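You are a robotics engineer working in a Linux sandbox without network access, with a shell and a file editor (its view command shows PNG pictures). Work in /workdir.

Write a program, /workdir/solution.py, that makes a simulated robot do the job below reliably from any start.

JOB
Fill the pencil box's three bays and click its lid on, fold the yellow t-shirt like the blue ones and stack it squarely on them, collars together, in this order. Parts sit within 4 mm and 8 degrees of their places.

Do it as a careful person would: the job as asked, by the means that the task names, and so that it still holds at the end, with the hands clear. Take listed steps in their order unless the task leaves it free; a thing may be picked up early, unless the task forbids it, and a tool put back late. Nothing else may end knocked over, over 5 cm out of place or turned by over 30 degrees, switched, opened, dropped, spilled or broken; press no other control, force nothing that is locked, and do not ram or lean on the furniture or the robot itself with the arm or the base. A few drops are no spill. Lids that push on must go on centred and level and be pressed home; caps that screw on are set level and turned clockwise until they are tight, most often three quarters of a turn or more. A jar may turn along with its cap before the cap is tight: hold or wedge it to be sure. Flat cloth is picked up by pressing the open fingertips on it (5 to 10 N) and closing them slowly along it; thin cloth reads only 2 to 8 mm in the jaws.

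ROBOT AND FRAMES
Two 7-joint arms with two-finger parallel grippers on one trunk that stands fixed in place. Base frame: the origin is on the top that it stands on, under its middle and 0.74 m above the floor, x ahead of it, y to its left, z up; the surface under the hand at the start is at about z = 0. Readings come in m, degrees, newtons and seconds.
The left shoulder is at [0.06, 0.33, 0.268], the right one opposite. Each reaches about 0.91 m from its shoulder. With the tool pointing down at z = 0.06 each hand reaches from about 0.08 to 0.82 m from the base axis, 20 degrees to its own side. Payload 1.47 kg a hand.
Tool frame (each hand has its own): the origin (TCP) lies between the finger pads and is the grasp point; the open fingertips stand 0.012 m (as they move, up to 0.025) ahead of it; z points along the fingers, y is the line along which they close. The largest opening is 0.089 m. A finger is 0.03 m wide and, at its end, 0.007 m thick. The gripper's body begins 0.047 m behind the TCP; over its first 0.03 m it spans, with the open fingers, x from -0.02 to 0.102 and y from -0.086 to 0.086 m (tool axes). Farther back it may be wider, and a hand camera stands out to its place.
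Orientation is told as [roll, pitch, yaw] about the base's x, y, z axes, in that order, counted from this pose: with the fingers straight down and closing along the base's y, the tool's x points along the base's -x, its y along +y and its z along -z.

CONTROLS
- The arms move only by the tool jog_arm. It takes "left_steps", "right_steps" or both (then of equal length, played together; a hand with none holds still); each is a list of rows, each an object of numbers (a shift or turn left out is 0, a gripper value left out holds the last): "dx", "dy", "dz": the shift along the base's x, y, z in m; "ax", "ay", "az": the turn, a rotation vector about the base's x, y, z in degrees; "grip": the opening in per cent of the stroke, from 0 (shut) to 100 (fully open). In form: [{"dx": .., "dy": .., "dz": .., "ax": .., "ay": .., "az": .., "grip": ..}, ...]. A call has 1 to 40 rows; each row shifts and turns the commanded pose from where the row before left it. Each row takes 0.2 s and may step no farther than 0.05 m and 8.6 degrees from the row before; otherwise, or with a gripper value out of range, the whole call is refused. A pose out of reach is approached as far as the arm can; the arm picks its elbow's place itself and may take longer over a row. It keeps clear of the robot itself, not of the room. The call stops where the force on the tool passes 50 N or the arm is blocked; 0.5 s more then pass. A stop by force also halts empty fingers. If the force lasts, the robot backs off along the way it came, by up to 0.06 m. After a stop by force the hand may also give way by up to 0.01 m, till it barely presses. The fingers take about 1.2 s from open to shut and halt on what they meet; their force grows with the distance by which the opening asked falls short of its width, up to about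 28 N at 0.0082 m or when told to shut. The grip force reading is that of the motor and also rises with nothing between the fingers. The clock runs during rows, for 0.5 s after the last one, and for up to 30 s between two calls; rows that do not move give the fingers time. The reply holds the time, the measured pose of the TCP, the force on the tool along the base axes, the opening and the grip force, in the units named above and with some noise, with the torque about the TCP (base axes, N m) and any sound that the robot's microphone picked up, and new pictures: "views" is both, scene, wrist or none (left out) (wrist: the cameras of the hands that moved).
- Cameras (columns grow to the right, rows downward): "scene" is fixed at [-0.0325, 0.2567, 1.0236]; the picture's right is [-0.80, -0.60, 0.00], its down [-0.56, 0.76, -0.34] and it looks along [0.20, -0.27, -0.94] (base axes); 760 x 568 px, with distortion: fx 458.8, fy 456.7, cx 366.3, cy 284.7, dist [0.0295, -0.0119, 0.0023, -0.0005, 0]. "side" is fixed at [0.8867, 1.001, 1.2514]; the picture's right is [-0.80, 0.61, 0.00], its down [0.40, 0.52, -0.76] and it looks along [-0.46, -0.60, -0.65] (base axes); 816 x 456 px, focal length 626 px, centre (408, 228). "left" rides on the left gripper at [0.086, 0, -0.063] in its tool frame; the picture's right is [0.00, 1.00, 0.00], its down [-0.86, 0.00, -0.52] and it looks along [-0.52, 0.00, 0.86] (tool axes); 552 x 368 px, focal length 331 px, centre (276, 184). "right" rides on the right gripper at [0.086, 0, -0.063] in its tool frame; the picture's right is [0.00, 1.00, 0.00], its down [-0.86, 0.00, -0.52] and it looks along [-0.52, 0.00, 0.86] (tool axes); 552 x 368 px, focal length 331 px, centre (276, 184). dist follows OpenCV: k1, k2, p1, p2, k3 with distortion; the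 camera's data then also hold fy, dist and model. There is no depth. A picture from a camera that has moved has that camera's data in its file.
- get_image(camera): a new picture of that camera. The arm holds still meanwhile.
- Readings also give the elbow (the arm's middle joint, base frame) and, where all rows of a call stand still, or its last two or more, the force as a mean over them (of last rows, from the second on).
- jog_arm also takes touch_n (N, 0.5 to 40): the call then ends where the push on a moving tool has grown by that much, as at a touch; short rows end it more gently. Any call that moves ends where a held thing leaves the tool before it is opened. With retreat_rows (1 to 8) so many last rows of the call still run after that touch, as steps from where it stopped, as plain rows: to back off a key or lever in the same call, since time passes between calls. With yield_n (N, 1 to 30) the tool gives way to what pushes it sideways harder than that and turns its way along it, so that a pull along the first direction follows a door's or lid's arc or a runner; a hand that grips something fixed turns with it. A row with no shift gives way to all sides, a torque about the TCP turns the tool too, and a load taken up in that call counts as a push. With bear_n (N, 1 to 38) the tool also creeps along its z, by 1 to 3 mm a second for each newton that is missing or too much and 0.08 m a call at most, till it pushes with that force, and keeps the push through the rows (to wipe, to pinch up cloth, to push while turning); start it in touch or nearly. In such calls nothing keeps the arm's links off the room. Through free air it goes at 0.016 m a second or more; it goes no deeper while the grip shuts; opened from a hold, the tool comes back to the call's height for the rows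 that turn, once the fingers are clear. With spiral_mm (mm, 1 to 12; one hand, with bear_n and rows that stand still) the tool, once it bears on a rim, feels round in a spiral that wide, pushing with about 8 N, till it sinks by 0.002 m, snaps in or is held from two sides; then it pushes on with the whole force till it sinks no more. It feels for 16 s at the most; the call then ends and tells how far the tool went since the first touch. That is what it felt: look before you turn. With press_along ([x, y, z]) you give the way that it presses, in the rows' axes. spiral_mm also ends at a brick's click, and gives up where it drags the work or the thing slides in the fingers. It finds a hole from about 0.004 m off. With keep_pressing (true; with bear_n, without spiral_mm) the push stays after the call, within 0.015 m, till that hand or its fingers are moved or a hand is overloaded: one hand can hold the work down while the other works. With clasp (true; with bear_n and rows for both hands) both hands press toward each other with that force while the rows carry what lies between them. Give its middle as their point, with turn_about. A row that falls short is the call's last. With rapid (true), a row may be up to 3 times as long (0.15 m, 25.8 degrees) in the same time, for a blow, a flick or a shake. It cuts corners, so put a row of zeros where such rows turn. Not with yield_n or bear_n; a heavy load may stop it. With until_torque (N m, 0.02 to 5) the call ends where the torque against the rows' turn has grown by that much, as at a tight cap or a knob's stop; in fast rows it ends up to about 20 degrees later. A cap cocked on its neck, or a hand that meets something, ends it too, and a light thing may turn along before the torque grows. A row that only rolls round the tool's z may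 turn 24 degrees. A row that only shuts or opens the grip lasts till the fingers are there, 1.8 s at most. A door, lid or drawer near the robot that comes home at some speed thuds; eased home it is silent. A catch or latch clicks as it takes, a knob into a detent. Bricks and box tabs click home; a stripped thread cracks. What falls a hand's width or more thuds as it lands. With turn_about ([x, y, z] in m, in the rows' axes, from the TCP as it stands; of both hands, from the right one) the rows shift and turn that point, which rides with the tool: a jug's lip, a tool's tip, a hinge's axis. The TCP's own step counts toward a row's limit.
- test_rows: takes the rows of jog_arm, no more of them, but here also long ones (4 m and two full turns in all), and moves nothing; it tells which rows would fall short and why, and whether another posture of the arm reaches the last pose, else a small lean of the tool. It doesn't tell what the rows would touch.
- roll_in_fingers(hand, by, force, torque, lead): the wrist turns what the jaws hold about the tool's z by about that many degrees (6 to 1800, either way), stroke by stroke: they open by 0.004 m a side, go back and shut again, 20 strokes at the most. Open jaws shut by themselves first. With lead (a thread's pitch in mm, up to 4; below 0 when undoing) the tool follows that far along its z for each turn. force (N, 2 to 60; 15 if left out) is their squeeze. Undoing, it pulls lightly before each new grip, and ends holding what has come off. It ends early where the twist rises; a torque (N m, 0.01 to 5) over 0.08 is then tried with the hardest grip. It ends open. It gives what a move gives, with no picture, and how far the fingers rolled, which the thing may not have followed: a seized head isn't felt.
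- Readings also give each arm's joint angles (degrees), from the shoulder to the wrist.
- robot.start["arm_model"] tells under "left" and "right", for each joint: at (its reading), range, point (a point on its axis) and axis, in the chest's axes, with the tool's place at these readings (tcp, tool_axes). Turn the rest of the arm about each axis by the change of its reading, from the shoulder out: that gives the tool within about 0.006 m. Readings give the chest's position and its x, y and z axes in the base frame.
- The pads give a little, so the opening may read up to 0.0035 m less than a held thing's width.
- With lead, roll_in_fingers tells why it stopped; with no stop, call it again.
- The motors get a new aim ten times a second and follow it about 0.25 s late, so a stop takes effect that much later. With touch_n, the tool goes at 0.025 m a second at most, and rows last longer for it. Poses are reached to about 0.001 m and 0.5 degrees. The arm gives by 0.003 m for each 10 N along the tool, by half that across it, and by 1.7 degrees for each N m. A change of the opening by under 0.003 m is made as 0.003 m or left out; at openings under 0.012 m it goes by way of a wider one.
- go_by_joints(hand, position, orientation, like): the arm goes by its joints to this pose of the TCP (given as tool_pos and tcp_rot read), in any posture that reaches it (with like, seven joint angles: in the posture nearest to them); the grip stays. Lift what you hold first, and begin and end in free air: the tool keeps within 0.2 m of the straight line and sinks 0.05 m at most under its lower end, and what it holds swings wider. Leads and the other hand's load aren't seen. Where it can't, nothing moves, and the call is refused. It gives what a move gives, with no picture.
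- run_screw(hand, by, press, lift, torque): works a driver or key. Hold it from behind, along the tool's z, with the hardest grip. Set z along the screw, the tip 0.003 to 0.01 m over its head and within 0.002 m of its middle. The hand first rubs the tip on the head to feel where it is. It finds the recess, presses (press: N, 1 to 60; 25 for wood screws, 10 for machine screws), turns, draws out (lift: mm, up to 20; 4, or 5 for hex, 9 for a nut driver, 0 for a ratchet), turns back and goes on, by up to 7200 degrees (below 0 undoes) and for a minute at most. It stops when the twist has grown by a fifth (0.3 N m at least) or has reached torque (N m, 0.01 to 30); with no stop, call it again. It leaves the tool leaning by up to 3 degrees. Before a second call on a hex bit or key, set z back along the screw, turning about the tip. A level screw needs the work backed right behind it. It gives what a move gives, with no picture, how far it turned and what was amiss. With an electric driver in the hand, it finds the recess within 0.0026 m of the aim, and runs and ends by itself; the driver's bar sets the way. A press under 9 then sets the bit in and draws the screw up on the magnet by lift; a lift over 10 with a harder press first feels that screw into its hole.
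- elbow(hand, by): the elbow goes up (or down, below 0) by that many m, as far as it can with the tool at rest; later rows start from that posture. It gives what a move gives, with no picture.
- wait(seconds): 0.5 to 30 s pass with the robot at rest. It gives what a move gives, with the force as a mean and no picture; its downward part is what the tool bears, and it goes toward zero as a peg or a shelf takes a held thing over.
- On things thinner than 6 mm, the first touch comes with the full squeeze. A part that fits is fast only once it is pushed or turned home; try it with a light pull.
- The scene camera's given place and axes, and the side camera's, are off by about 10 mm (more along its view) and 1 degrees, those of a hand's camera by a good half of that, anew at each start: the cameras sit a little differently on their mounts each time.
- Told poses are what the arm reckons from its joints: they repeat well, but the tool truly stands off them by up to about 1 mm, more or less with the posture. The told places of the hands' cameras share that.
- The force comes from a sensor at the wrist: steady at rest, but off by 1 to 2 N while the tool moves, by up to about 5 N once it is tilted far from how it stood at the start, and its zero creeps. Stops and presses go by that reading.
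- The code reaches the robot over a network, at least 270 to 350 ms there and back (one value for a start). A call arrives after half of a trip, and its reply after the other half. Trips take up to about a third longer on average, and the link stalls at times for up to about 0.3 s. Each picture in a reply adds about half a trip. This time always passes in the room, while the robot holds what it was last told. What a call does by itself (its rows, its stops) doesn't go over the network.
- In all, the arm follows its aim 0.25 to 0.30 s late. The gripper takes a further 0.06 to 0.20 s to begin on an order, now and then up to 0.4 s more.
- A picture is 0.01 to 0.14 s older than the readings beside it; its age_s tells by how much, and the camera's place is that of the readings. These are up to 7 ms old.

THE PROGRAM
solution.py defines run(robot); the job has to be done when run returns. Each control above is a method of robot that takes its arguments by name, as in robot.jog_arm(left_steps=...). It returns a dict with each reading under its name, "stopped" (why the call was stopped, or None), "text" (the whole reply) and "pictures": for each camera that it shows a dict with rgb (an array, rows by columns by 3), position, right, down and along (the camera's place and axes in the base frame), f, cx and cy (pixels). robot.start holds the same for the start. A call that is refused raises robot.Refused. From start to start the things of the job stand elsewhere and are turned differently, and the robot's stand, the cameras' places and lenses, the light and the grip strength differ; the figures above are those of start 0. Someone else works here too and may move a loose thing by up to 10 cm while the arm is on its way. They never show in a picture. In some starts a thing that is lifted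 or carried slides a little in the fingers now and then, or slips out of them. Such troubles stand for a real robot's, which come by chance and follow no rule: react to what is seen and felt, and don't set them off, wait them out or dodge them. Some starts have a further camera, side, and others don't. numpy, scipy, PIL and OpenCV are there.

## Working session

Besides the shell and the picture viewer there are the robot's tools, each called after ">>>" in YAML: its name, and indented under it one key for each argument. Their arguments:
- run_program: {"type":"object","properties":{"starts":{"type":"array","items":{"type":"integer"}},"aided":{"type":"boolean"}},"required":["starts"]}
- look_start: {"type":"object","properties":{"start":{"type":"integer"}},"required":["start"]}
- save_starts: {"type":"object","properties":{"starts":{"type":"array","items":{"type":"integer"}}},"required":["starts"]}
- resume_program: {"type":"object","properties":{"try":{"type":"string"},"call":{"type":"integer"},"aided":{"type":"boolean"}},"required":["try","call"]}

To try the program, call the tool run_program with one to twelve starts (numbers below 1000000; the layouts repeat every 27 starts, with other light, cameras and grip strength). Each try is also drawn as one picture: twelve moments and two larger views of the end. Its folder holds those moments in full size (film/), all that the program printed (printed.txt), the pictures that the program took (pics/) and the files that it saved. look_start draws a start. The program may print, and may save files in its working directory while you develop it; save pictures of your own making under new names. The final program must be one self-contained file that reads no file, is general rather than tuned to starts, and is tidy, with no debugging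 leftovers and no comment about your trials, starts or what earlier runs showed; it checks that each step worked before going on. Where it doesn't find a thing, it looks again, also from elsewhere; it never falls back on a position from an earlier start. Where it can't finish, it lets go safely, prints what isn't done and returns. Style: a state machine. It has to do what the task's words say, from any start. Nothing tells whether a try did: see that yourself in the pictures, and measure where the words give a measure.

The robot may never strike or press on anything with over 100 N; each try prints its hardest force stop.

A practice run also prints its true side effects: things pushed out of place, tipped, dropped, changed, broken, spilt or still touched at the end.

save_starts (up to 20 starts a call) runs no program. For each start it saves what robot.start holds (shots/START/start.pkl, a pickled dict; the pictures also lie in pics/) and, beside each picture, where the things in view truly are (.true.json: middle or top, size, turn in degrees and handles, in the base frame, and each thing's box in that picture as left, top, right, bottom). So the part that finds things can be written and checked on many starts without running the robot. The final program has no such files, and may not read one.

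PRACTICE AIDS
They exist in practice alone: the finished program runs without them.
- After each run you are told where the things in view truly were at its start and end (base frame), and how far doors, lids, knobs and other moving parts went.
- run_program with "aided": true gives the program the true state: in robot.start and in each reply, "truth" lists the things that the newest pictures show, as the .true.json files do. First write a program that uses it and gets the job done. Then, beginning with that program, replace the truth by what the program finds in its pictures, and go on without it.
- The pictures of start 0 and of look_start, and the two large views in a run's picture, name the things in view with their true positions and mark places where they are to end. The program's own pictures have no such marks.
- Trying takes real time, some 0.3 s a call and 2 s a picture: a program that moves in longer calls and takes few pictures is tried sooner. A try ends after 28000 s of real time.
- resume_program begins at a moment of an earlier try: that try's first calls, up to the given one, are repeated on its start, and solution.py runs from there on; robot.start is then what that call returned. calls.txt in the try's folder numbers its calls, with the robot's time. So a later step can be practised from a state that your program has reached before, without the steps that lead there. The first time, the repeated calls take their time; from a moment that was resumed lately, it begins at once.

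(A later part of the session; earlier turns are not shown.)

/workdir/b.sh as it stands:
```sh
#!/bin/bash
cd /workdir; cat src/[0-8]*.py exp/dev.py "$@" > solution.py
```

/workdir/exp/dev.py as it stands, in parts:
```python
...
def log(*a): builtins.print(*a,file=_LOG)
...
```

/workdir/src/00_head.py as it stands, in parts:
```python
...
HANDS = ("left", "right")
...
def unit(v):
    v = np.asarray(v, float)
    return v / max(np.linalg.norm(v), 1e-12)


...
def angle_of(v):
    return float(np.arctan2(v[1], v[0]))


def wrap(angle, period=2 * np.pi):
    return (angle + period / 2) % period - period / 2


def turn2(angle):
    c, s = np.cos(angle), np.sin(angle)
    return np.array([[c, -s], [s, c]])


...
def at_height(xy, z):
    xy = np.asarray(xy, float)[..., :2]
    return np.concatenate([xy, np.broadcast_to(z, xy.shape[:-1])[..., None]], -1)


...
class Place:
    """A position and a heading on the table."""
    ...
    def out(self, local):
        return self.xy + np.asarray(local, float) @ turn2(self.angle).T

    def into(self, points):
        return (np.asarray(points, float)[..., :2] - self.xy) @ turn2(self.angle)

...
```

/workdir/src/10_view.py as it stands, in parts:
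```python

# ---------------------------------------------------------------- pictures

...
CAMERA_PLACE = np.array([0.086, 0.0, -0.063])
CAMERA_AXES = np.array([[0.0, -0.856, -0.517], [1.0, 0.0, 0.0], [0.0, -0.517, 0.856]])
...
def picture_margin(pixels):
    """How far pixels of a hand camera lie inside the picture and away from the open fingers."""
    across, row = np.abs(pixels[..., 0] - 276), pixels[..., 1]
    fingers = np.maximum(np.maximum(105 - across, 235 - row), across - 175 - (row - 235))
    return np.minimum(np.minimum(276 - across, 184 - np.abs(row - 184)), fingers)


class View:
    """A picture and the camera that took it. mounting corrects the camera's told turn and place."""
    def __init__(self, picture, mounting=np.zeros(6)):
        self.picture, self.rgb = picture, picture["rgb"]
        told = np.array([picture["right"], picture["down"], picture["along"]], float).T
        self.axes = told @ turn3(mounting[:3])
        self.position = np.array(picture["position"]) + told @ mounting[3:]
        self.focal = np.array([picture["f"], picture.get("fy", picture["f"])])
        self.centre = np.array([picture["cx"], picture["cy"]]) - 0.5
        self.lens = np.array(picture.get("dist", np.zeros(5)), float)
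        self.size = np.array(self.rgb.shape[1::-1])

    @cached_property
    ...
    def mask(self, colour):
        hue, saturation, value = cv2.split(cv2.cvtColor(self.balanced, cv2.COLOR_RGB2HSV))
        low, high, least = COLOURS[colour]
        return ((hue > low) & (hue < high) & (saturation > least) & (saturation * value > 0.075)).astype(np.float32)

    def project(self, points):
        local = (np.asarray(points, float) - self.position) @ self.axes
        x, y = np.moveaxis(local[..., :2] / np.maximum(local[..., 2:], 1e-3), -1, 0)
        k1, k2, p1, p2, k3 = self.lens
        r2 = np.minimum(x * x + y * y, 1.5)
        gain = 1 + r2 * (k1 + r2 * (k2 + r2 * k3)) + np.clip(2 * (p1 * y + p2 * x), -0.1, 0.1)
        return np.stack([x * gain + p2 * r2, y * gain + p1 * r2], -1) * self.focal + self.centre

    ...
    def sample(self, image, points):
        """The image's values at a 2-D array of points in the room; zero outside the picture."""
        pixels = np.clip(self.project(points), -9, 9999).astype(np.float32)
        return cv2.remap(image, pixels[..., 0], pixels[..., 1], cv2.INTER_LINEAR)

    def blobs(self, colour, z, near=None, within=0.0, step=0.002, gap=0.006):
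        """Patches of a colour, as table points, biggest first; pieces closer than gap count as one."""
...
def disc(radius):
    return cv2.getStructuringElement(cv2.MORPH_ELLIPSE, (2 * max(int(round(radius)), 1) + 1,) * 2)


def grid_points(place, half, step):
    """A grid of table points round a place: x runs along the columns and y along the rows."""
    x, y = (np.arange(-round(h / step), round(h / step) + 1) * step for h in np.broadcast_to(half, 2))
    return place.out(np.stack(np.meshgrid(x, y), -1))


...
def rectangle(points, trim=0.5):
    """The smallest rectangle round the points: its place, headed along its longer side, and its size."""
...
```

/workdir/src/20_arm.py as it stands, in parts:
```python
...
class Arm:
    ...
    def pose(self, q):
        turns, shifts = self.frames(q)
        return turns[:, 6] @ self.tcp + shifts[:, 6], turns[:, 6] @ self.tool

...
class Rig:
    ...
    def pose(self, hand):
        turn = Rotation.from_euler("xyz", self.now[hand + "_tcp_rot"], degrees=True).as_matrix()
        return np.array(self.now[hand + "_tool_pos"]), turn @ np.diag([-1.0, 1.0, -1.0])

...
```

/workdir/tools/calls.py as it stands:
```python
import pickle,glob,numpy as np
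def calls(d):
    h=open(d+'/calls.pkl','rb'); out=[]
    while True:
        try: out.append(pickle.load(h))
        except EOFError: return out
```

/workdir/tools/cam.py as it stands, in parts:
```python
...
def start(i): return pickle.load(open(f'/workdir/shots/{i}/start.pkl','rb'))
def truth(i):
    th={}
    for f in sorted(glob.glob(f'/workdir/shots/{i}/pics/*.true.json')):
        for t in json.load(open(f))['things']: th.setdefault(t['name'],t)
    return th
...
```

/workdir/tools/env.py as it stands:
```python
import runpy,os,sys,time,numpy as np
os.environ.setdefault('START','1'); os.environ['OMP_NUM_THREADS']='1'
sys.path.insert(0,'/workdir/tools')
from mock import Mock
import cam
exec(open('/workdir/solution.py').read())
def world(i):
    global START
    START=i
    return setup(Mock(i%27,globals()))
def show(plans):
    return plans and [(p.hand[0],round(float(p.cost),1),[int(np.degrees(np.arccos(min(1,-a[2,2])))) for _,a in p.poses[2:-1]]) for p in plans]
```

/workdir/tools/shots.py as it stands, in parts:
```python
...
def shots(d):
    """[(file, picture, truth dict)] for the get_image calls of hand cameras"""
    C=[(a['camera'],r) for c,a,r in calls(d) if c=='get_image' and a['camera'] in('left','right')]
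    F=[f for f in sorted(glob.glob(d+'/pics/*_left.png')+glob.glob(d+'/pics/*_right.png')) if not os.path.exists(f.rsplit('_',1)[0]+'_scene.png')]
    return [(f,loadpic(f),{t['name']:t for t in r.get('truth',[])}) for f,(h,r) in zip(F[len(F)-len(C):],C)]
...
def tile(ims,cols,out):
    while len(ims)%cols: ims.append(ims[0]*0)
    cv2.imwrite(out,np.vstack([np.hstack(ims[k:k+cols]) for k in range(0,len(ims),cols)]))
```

View /workdir/view/a.png

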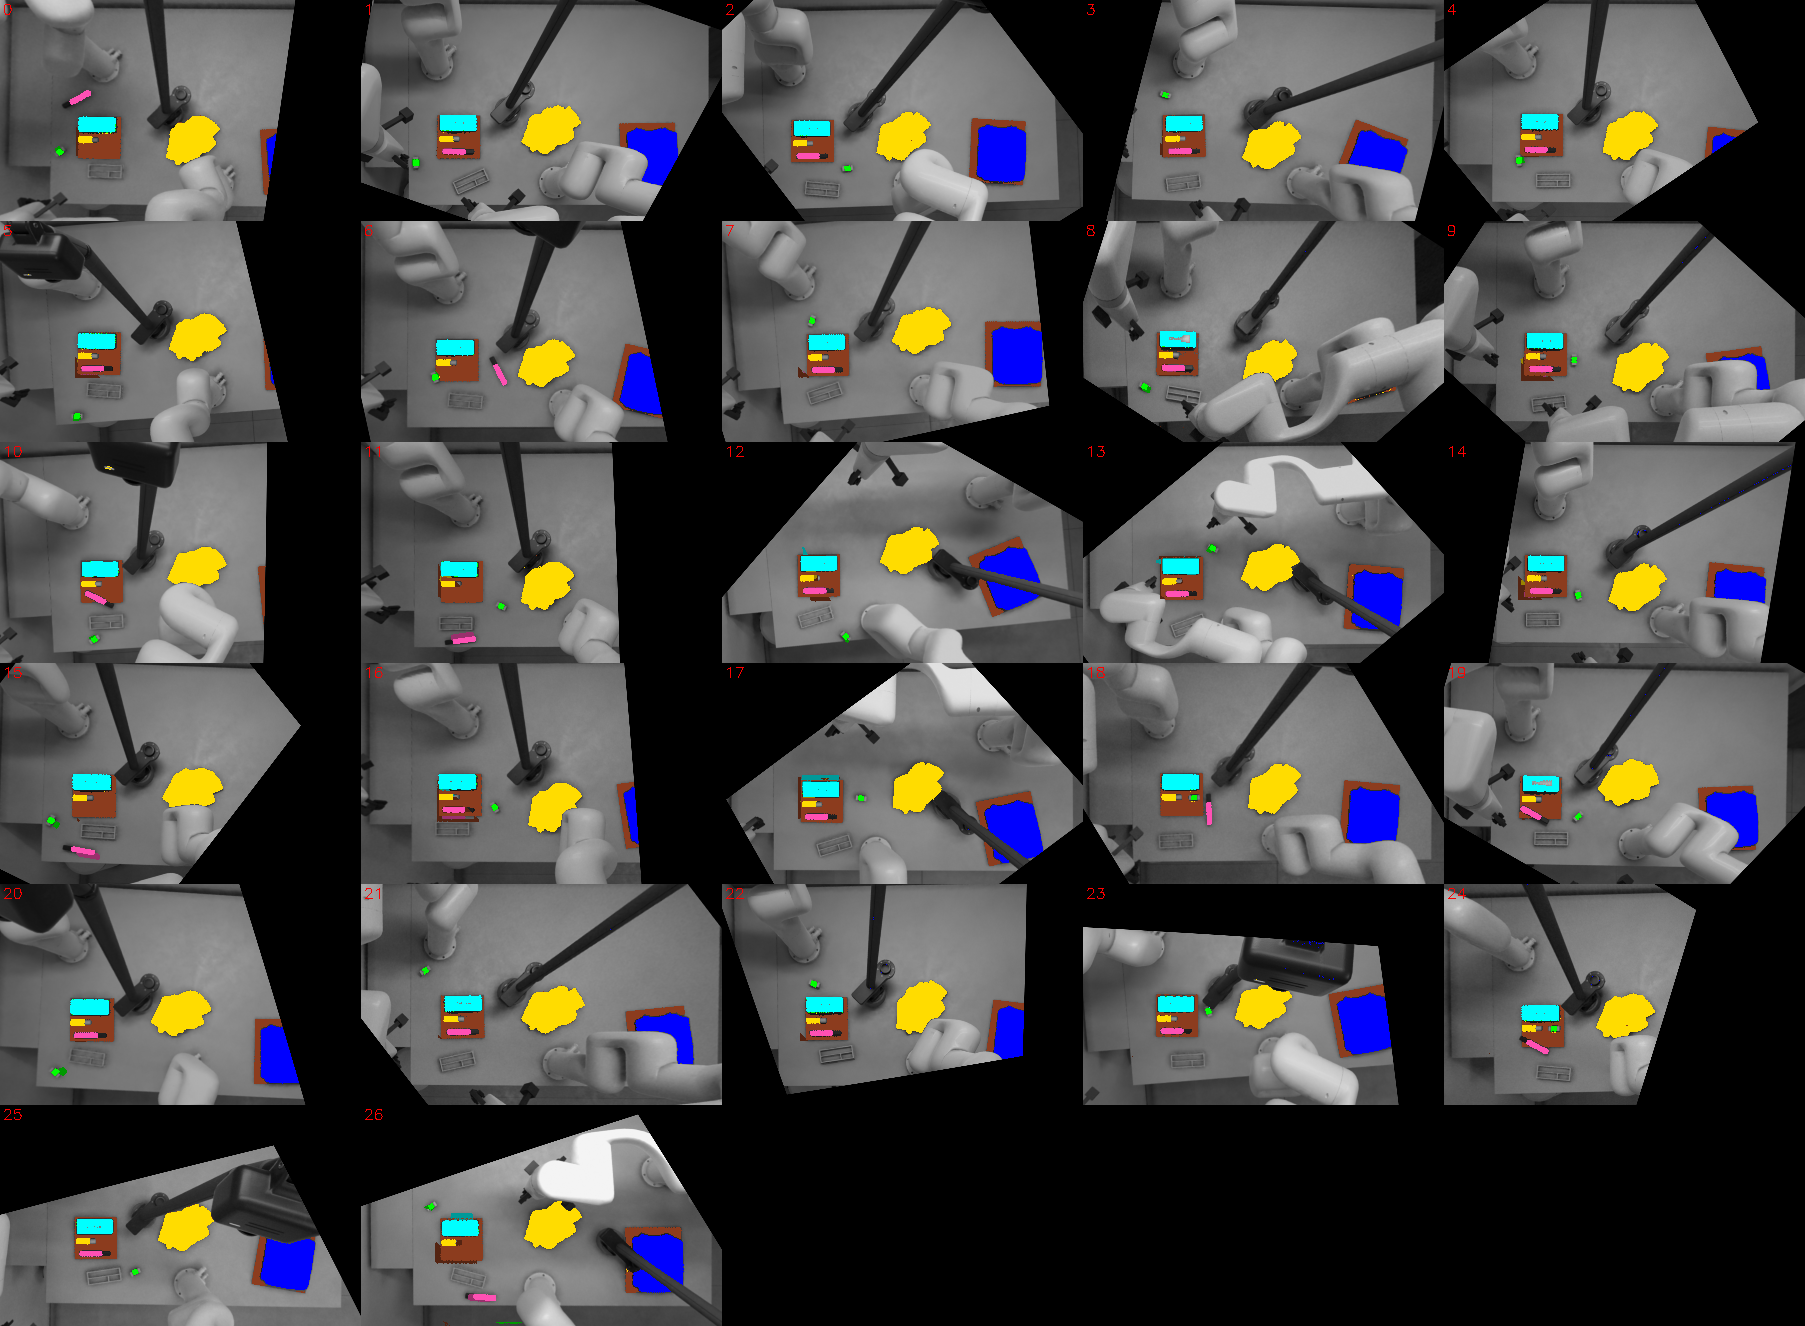

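```bash
cd /workdir && cat > src/30_room.py <<'E'


# ---------------------------------------------------------------- the room

# The top of the bench, anticlockwise, in a frame at its front left corner. Walls run along its back and left side.
BENCH = np.array([(0, 0), (1.2, 0), (1.2, 0.8), (-0.165, 0.8), (-0.165, 0.15), (0, 0.15)])


def outline_points(corners, spacing):
    """Points along a closed anticlockwise outline, and the outward normal at each."""
    points, normals = [], []
    for a, b in zip(corners, np.roll(corners, -1, 0)):
        count = max(int(np.linalg.norm(b - a) / spacing), 1)
        points.append(a + np.outer((np.arange(count) + 0.5) / count, b - a))
        normals.append(np.tile(turn2(-np.pi / 2) @ unit(b - a), (count, 1)))
    return np.concatenate(points), np.concatenate(normals)


def find_board(view, near=None):
    """The board of the school things, headed toward the robot: the wooden square that the lid lies by."""
    if near is None:
        lids = [points for points in view.blobs("teal", 0.02, step=0.004) if 150 < len(points) < 1200]
        if not lids:
            return None
        near = lids[0].mean(0)
    points = grid_points(Place(near, 0), 0.3, 0.002)
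    wood = view.sample(view.mask("wood"), at_height(points, BOARD_HEIGHT)) > 0.5
    wood = cv2.morphologyEx(wood.astype(np.uint8), cv2.MORPH_OPEN, disc(1))
    count, labels = cv2.connectedComponents(cv2.dilate(wood, disc(8)))
    if count < 2:
        return None
    points = points[labels * wood == 1 + np.argmax(np.bincount((labels * wood).ravel())[1:])]
    place, size = rectangle(points, 0.2)
    if not (0.15 < size[0] < 0.2 and size[1] > 0.08):
        return None
    short = max(BOARD_SIZE - size[1], 0) / 2 * np.sign(place.into(near)[1])
    middle = place.out((0, short))
    return Place(middle, angle_of(-middle) + wrap(place.angle - angle_of(-middle), np.pi / 2))


def find_bench(views, guess):
    """The place near the guess at which the bench's outline lies on steps from bright to dark."""
    step, search = 0.004, 30
    points, normals = outline_points(BENCH, 0.012)
    middle = (BENCH.min(0) + BENCH.max(0)) / 2
    half = np.round(np.ptp(BENCH, axis=0) / 2 / step + search + 4) * step
    inside, outside = (np.round((points + normals * s - middle + half) / step).astype(int) for s in (-0.005, 0.005))
    best = (-np.inf, guess)
    for angle in guess.angle + np.radians(np.arange(-10, 10.1, 0.5)):
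        frame = Place(guess.out(middle), angle)
        grid = at_height(grid_points(frame, half, step), 0.0)
        score = np.zeros((2 * search + 1,) * 2)
        for view in views:
            gray = view.sample(view.gray, grid)
            gray = np.log(np.where(cv2.erode(gray, disc(1)) > 0, gray, np.nan))
            windows = np.lib.stride_tricks.sliding_window_view(gray, score.shape)
            bright, dark = (windows[at[:, 1] - search, at[:, 0] - search] for at in (inside, outside))
            score += np.nansum(np.clip(bright - dark, -0.1, 0.2), 0)
        row, column = np.unravel_index(np.argmax(score), score.shape)
        if score.max() > best[0]:
            best = score.max(), Place(frame.out((np.array([column, row]) - search) * step - middle), angle)
    return best[1]
E
cat > src/05_things.py <<'E'

BOARD_SIZE, BOARD_HEIGHT = 0.17, 0.006
E
./b.sh; cat > /tmp/a.py <<'E'
exec(open('tools/env.py').read())
from shots import *
ims=[];R={}
for s in range(27):
    rig,T,th=world(s)
    pics=start(s)['pictures']; v=View(pics['scene']); t=time.time()
    b=find_board(v)
    B=find_bench([v],Place(b.out((-0.2,-0.27)),b.angle)); R[s]=(B.xy,B.angle)
    print(s,'board err',(T.into(b.xy)*1e3).round(),np.degrees(wrap(b.angle-T.angle)).round(1),'bench yaw',np.degrees(B.angle).round(1),'base',B.into(np.zeros(2)).round(3),'board',B.into(T.xy).round(3),np.degrees(wrap(T.angle-B.angle)).round(1),round(time.time()-t,1))
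    F=Place(B.out((.52,.4)),B.angle)
    im=v.sample(v.rgb,at_height(grid_points(F,(.74,.46),.004),0))[:,:,::-1].copy()
    for p in outline_points(BENCH,.04)[0]: cv2.circle(im,tuple(int(x) for x in((p-(.52,.4)+(.74,.46))/.004).round()),1,(0,0,255),-1)
    im=im[::-1].copy(); cv2.putText(im,str(s),(2,14),0,.5,(0,0,255)); ims.append(im)
tile(ims,5,'view/a.png'); pickle.dump(R,open('bench.pkl','wb'))
E
python3 /tmp/a.py
```

```text
0 board err [ 4. -8.] 0.0 bench yaw 134.5 base [0.482 0.377] board [0.193 0.28 ] 0.5 0.6
1 board err [-1. -7.] 0.0 bench yaw 135.0 base [0.387 0.372] board [0.197 0.277] 0.0 0.6
2 board err [-30. -22.] 0.0 bench yaw 134.0 base [0.435 0.39 ] board [0.244 0.293] -1.0 0.6
3 board err [13. -2.] 0.8 bench yaw 136.2 base [0.477 0.362] board [0.189 0.266] 1.7 0.6
4 board err [-3.  1.] 0.0 bench yaw 135.0 base [0.393 0.363] board [0.203 0.269] 0.0 0.6
5 board err [ 3. 12.] -0.8 bench yaw 134.2 base [0.437 0.358] board [0.194 0.266] -4.2 0.6
6 board err [ -9. -16.] 1.2 bench yaw 135.2 base [0.46  0.383] board [0.219 0.289] -0.3 0.5
7 board err [31.  7.] 1.0 bench yaw 136.0 base [0.359 0.357] board [0.172 0.26 ] -5.0 0.5
8 board err [-13.  11.] -1.0 bench yaw 134.0 base [0.513 0.354] board [0.235 0.255] -2.0 0.6
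9 board err [14.  9.] 0.0 bench yaw 134.5 base [0.468 0.356] board [0.179 0.258] 0.5 0.7
10 board err [ 14. -16.] 0.7 bench yaw 135.2 base [0.379 0.383] board [0.202 0.297] -3.2 0.7
11 board err [ 10. -15.] 0.0 bench yaw 135.0 base [0.472 0.392] board [0.182 0.297] 0.0 0.7
12 board err [-4.  7.] 0.5 bench yaw -134.0 base [0.697 0.25 ] board [0.209 0.269] -6.0 0.5
13 board err [ 3. -4.] 0.5 bench yaw -134.5 base [0.691 0.27 ] board [0.201 0.278] -0.5 0.7
14 board err [16.  6.] -0.8 bench yaw 134.2 base [0.465 0.359] board [0.176 0.26 ] 0.8 0.6
15 board err [-17.  10.] -0.3 bench yaw 135.2 base [0.415 0.353] board [0.229 0.257] 1.8 0.6
16 board err [ 2. 15.] 0.0 bench yaw 135.0 base [0.487 0.351] board [0.198 0.255] 0.0 0.6
17 board err [  7. -12.] 0.0 bench yaw -135.0 base [0.677 0.281] board [0.185 0.294] 0.0 0.6
18 board err [ 2. 15.] 1.0 bench yaw 136.0 base [0.389 0.343] board [0.198 0.251] -1.0 0.7
19 board err [-5.  5.] -1.0 bench yaw 133.5 base [0.402 0.362] board [0.215 0.263] 1.5 0.5
20 board err [-25.  -3.] 0.0 bench yaw 135.5 base [0.431 0.37 ] board [0.247 0.281] 2.5 0.5
21 board err [15.  9.] 0.5 bench yaw 135.5 base [0.34  0.355] board [0.155 0.263] 0.5 0.5
22 board err [25.  3.] 0.8 bench yaw 136.2 base [0.362 0.352] board [0.17  0.262] -1.2 0.5
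23 board err [-17.  14.] -0.5 bench yaw 135.0 base [0.407 0.349] board [0.22  0.253] -5.0 0.5
24 board err [  2. -26.] 1.0 bench yaw 135.5 base [0.393 0.393] board [0.206 0.299] -1.5 0.6
25 board err [-10.   9.] 0.2 bench yaw 135.2 base [0.404 0.357] board [0.212 0.26 ] 0.8 0.8
26 board err [9. 3.] 0.0 bench yaw -135.0 base [0.777 0.262] board [0.187 0.267] -0.0 0.8
```

View /workdir/view/a.png

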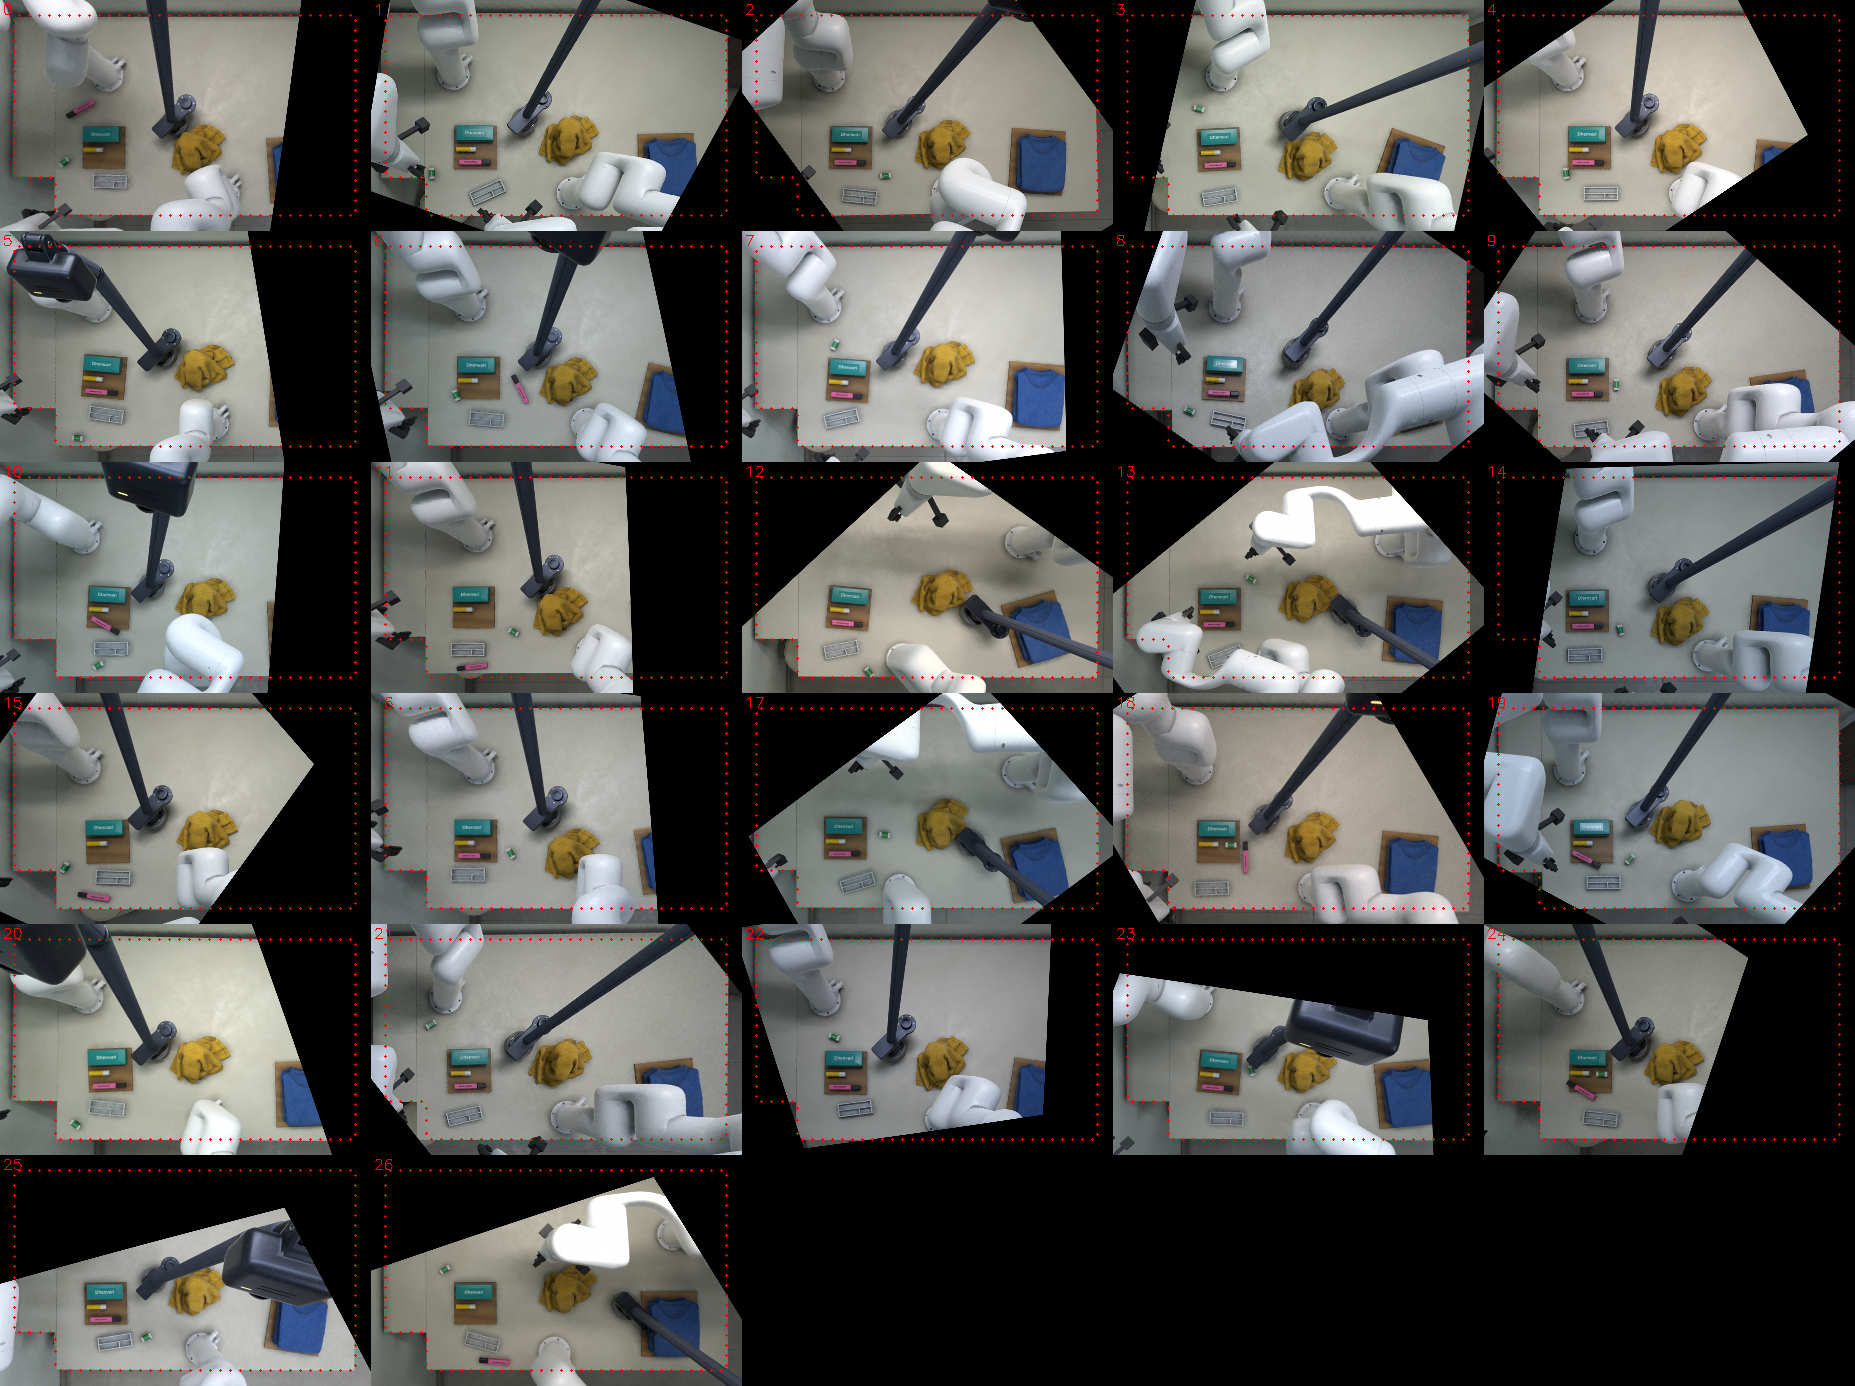

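```bash
cd /workdir && cat >> src/05_things.py <<'E'

# The pencil box in its own frame: the height of its rims, and each bay as (least x, least y, greatest x, greatest y).
RIM_HEIGHT = 0.014
BOX_HALF = np.array([0.068, 0.0265])
BAYS = {"highlighter": (-0.0635, 0.0015, 0.0635, 0.0225), "eraser": (0.0182, -0.0225, 0.0635, -0.0015),
        "glue stick": (-0.0635, -0.0225, 0.0142, -0.0015)}
E
cat > src/32_box.py <<'E'


# ---------------------------------------------------------------- the pencil box, and the hand cameras' true mounting

# The outline of the right open finger as the hand camera sees it, in the tool frame.
FINGER = np.array([(0.0145, 0.0505, 0.012), (0.0145, 0.0444, 0.012), (-0.0145, 0.0444, 0.012), (-0.0145, 0.0444, -0.015)])


def bay_corners(bay):
    x0, y0, x1, y1 = bay
    return np.array([(x0, y0), (x1, y0), (x1, y1), (x0, y1)])


def box_edges(view, box):
    """The inner edges of the rims as pairs of pixels, each with its darker side on its left."""
    corners = view.project(at_height(box.out([bay_corners(bay) for bay in BAYS.values()]), RIM_HEIGHT))
    return np.stack([corners, np.roll(corners, -1, 1)], 2).reshape(-1, 2, 2)


def finger_edges(mounting):
    camera = dict(zip(("right", "down", "along"), CAMERA_AXES.T), position=CAMERA_PLACE, f=330.8, cx=276, cy=184, rgb=None)
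    corners = View(camera, mounting).project([FINGER, FINGER[::-1] * [1, -1, 1]])
    return np.stack([corners[:, :-1], corners[:, 1:]], 2).reshape(-1, 2, 2)


def edge_normals(edges):
    along = edges[:, 1] - edges[:, 0]
    return along @ [[0, 1], [-1, 0]] / np.linalg.norm(along, axis=1, keepdims=True)


def trace(view, edges, reach):
    """Where the picture steps from dark to bright within reach of the edges: edge numbers and pixels."""
    counts = (np.linalg.norm(edges[:, 1] - edges[:, 0], axis=1) / 3).astype(int) + 1
    which = np.repeat(np.arange(len(edges)), counts)
    share = np.concatenate([np.linspace(0.15, 0.85, count) for count in counts])[:, None]
    starts, normals = edges[which, 0] * (1 - share) + edges[which, 1] * share, edge_normals(edges)[which]
    offsets = np.arange(-reach - 2, reach + 2.01, 0.125)
    pixels = starts[:, None] + normals[:, None] * offsets[:, None]
    values = ndimage.map_coordinates(view.gray, [pixels[..., 1], pixels[..., 0]], order=1, cval=np.nan)
    slope = np.nan_to_num(ndimage.gaussian_filter1d(values, 5, axis=1, order=1))[:, 16:-16]
    peak = slope.argmax(1)
    found = (slope.max(1) > 0.002) & (peak > 0) & (peak < slope.shape[1] - 1)
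    return which[found], pixels[found, peak[found] + 16]


def off_edges(edges, which, pixels):
    return ((pixels - edges[which, 0]) * edge_normals(edges)[which]).sum(1)


def trace_box(view, box, reach):
    which, pixels = trace(view, box_edges(view, box), reach)
    seen = picture_margin(pixels) > -10
    return which[seen], pixels[seen]


def fit_box(view, box):
    """The box's place from its rims, starting at a rough one, and the share of each rim edge that fits."""
    for reach in (4, 2.5, 2):
        traced = trace_box(view, box, reach)
        if len(traced[0]) < 30:
            return box, np.zeros(12)
        fit = optimize.least_squares(lambda p: off_edges(box_edges(view, Place(p, p[2])), *traced), [*box.xy, box.angle],
                                     loss="cauchy", f_scale=0.6, x_scale=[0.001, 0.001, 0.01])
        box = Place(fit.x, fit.x[2])
    edges = box_edges(view, box)
    wanted = np.linalg.norm(edges[:, 1] - edges[:, 0], axis=1) / 3 + 0.5
    return box, np.bincount(traced[0][np.abs(fit.fun) < 1.3], minlength=12) / wanted


def find_box(view, near, within):
    """The pencil box, found by the pattern of its bright rims; None if it doesn't show."""
    step = 0.0012
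    points = grid_points(Place(near, 0), within + 0.08, step)
    gray = view.sample(view.gray, at_height(points, RIM_HEIGHT))
    gray = np.log(np.where(gray > 0, gray, 1) + 0.1)
    lines = np.minimum(cv2.morphologyEx(cv2.GaussianBlur(gray, (0, 0), 0.8), cv2.MORPH_TOPHAT, disc(4)), 0.3)
    found = []
    for angle in np.radians(np.arange(0, 360, 3)):
        local = Place((0, 0), angle).into(grid_points(Place((0, 0), 0), 0.08, step))
        rims = (np.abs(local) < BOX_HALF).all(-1)
        for bay in BAYS.values():
            rims &= ~((local > bay[:2]) & (local < bay[2:])).all(-1)
        match = cv2.matchTemplate(lines, cv2.GaussianBlur(rims.astype(np.float32), (0, 0), 1), cv2.TM_CCOEFF_NORMED)
        _, score, _, (column, row) = cv2.minMaxLoc(match)
        found.append((score, Place(points[row + len(rims) // 2, column + len(rims) // 2], angle)))
    score, box = max(found, key=lambda entry: entry[0])
    box, shares = fit_box(view, box)
    find_box.info = score, shares
    return box if score > 0.35 and np.median(shares) > 0.6 else None


def find_mounting(views, boxes):
    """How a hand camera truly sits, so that its fingers and the box (at rough places) fit all its pictures.

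    Gives the mounting and the typical miss of the box's edges in the worst picture, in pixels."""
    spread = np.array([0.008] * 3 + [0.005] * 3)
    rims = [trace_box(view, box, 2) for view, box in zip(views, boxes)]

    def finger_misses(mounting):
        return np.concatenate([off_edges(finger_edges(mounting), *traced) for traced in fingers])

    def rim_misses(p):
        return [off_edges(box_edges(View(view.picture, p[:6]), Place(p[6:], p[8])), *traced)
                for view, traced in zip(views, rims)]

    mounting = np.zeros(6)
    for reach in (45, 20, 8, 3):
        fingers = [trace(view, finger_edges(mounting), reach) for view in views]
        mounting = optimize.least_squares(lambda m: np.r_[finger_misses(m), 8 * m / spread], mounting,
                                          loss="soft_l1", f_scale=reach / 6, x_scale=0.01).x
    start = np.r_[mounting, boxes[0].xy, boxes[0].angle]
    fit = optimize.least_squares(lambda p: np.concatenate([finger_misses(p[:6]), *rim_misses(p), 3 * p[:6] / spread]),
                                 start, loss="soft_l1", x_scale=0.01).x
    find_mounting.info = fingers, rims, fit
    return fit[:6], max(np.median(np.abs(misses)) for misses in rim_misses(fit))
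E
python3 - <<'E'
s=open('/workdir/src/10_view.py').read()
s=s.replace("        self.size = np.array(self.rgb.shape[1::-1])\n","")
open('/workdir/src/10_view.py','w').write(s)
E
./b.sh; cat > /tmp/a.py <<'E'
exec(open('tools/env.py').read())
from shots import *
ims=[];D={}
for s in (1,2,4,7,5,6,0,3,8,9,10,15):
    S=shots(f'runs/009_start{s}')[:4]
    th=truth(s); c=np.array(th['pencil box lid']['centre'][:2]); t=time.time()
    V=[];B=[];inf=[]
    for f,p,_ in S:
        v=View(p); b=find_box(v,c,0.32); inf.append((round(find_box.info[0],2),round(np.median(find_box.info[1]),2).item()))
        if b: V.append(v);B.append(b)
    m,miss=find_mounting(V,B); fit=find_mounting.info[2]
    b=S[3][2]['pencil box']; TB=Place(b['centre'],np.radians(b['yaw']))
    print(s,inf,np.degrees(m[:3]).round(2),(m[3:]*1e3).round(1),round(miss,2),(TB.into(fit[6:8])*1e3).round(1),np.degrees(wrap(fit[8]-TB.angle)).round(1),round(time.time()-t,1))
    D[s]=([v.picture for v in V],find_mounting.info,(TB.xy,TB.angle))
    im=cv2.resize(V[-1].rgb[:,:,::-1],None,fx=1,fy=1)
    for e in np.vstack([finger_edges(m),box_edges(View(V[-1].picture,m),Place(fit[6:],fit[8]))]): cv2.line(im,*[tuple(int(x) for x in (q*16).round()) for q in e],(0,0,255),1,cv2.LINE_AA,4)
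    ims.append(im[80:])
tile(ims[:6],3,'view/a.png'); pickle.dump(D,open('/tmp/D.pkl','wb'))
st=start(0); rig=world(0)[0]
for h in HANDS:
    p=st['pictures'][h]; P,R=rig.pose(h); print(R.T@(p['position']-P),R.T@np.array([p['right'],p['down'],p['along']]).T)
print({(start(s)['pictures'][h]['f'],start(s)['pictures'][h]['rgb'].shape) for s in range(27) for h in HANDS})
E
python3 /tmp/a.py
```

```text
1 [(1.0, 0.0), (0.74, 1.0), (0.68, 0.99), (1.0, 0.0)] [-0.27  0.09  1.01] [-1.4  0.9 -6.1] 0.18 [-1.9  0.8] 0.1 7.1
2 [(1.0, 0.0), (0.71, 1.0), (1.0, 0.0), (1.0, 0.0)] [-0.05  0.03 -0.39] [ 1.7  4.4 10.6] 0.24 [4.2 2.1] 0.4 6.6
4 [(1.0, 0.0), (0.79, 1.0), (0.75, 0.99), (1.0, 0.0)] [-0.03 -0.09  0.43] [-2.9  4.1  6.7] 0.22 [ 1.2 -0.3] 0.1 6.8
7 [(1.0, 0.0), (0.68, 1.0), (1.0, 0.0), (1.0, 0.0)] [ 0.12  0.22 -0.03] [-0.1 -0.2  7.5] 0.2 [-1.4  2.9] 0.5 6.6
5 [(1.0, 0.0), (0.84, 1.0), (1.0, 0.0), (1.0, 0.0)] [-0.03  0.64 -0.13] [4.8 6.1 1.3] 0.23 [1.7 2.1] -0.4 8.6
6 [(1.0, 0.0), (0.82, 1.0), (0.76, 1.0), (1.0, 0.0)] [-0.09  0.17  0.17] [3.5 3.2 1.3] 0.25 [ 2.4 -1.5] 0.3 8.4
0 [(0.91, 1.0), (1.0, 0.0), (0.7, 0.99), (1.0, 0.0)] [-0.06 -0.23  0.15] [3.  4.3 7. ] 0.4 [-0.  -0.4] 0.3 7.6
3 [(1.0, 0.0), (0.85, 0.98), (0.83, 0.99), (1.0, 0.0)] [ 0.14 -0.1  -0.07] [0.1 5.4 0.7] 0.33 [0.8 1. ] 0.2 6.8Traceback (most recent call last):
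  File "/tmp/a.py", line 11, in <module>
    m,miss=find_mounting(V,B); fit=find_mounting.info[2]
           ~~~~~~~~~~~~~^^^^^
  File "<string>", line 886, in find_mounting
    return func(*args, **kwargs)
    vector_fun = VectorFunction(
        fun_wrapped,
    ...<6 lines>...
        workers=workers
    )
    self._update_fun()
    ~~~~~~~~~~~~~~~~^^
    self.f = self.fun_wrapped(xp_copy(self.x))
             ~~~~~~~~~~~~~~~~^^^^^^^^^^^^^^^^^
    return np.atleast_1d(self.fun(x))
                         ~~~~~~~~^^^
    return self.f(x, *self.args, **self.kwargs)
           ~~~~~~^^^^^^^^^^^^^^^^^^^^^^^^^^^^^^
  File "<string>", line 886, in <lambda>
  File "<string>", line 877, in finger_misses
ValueError: need at least one array to concatenate
```

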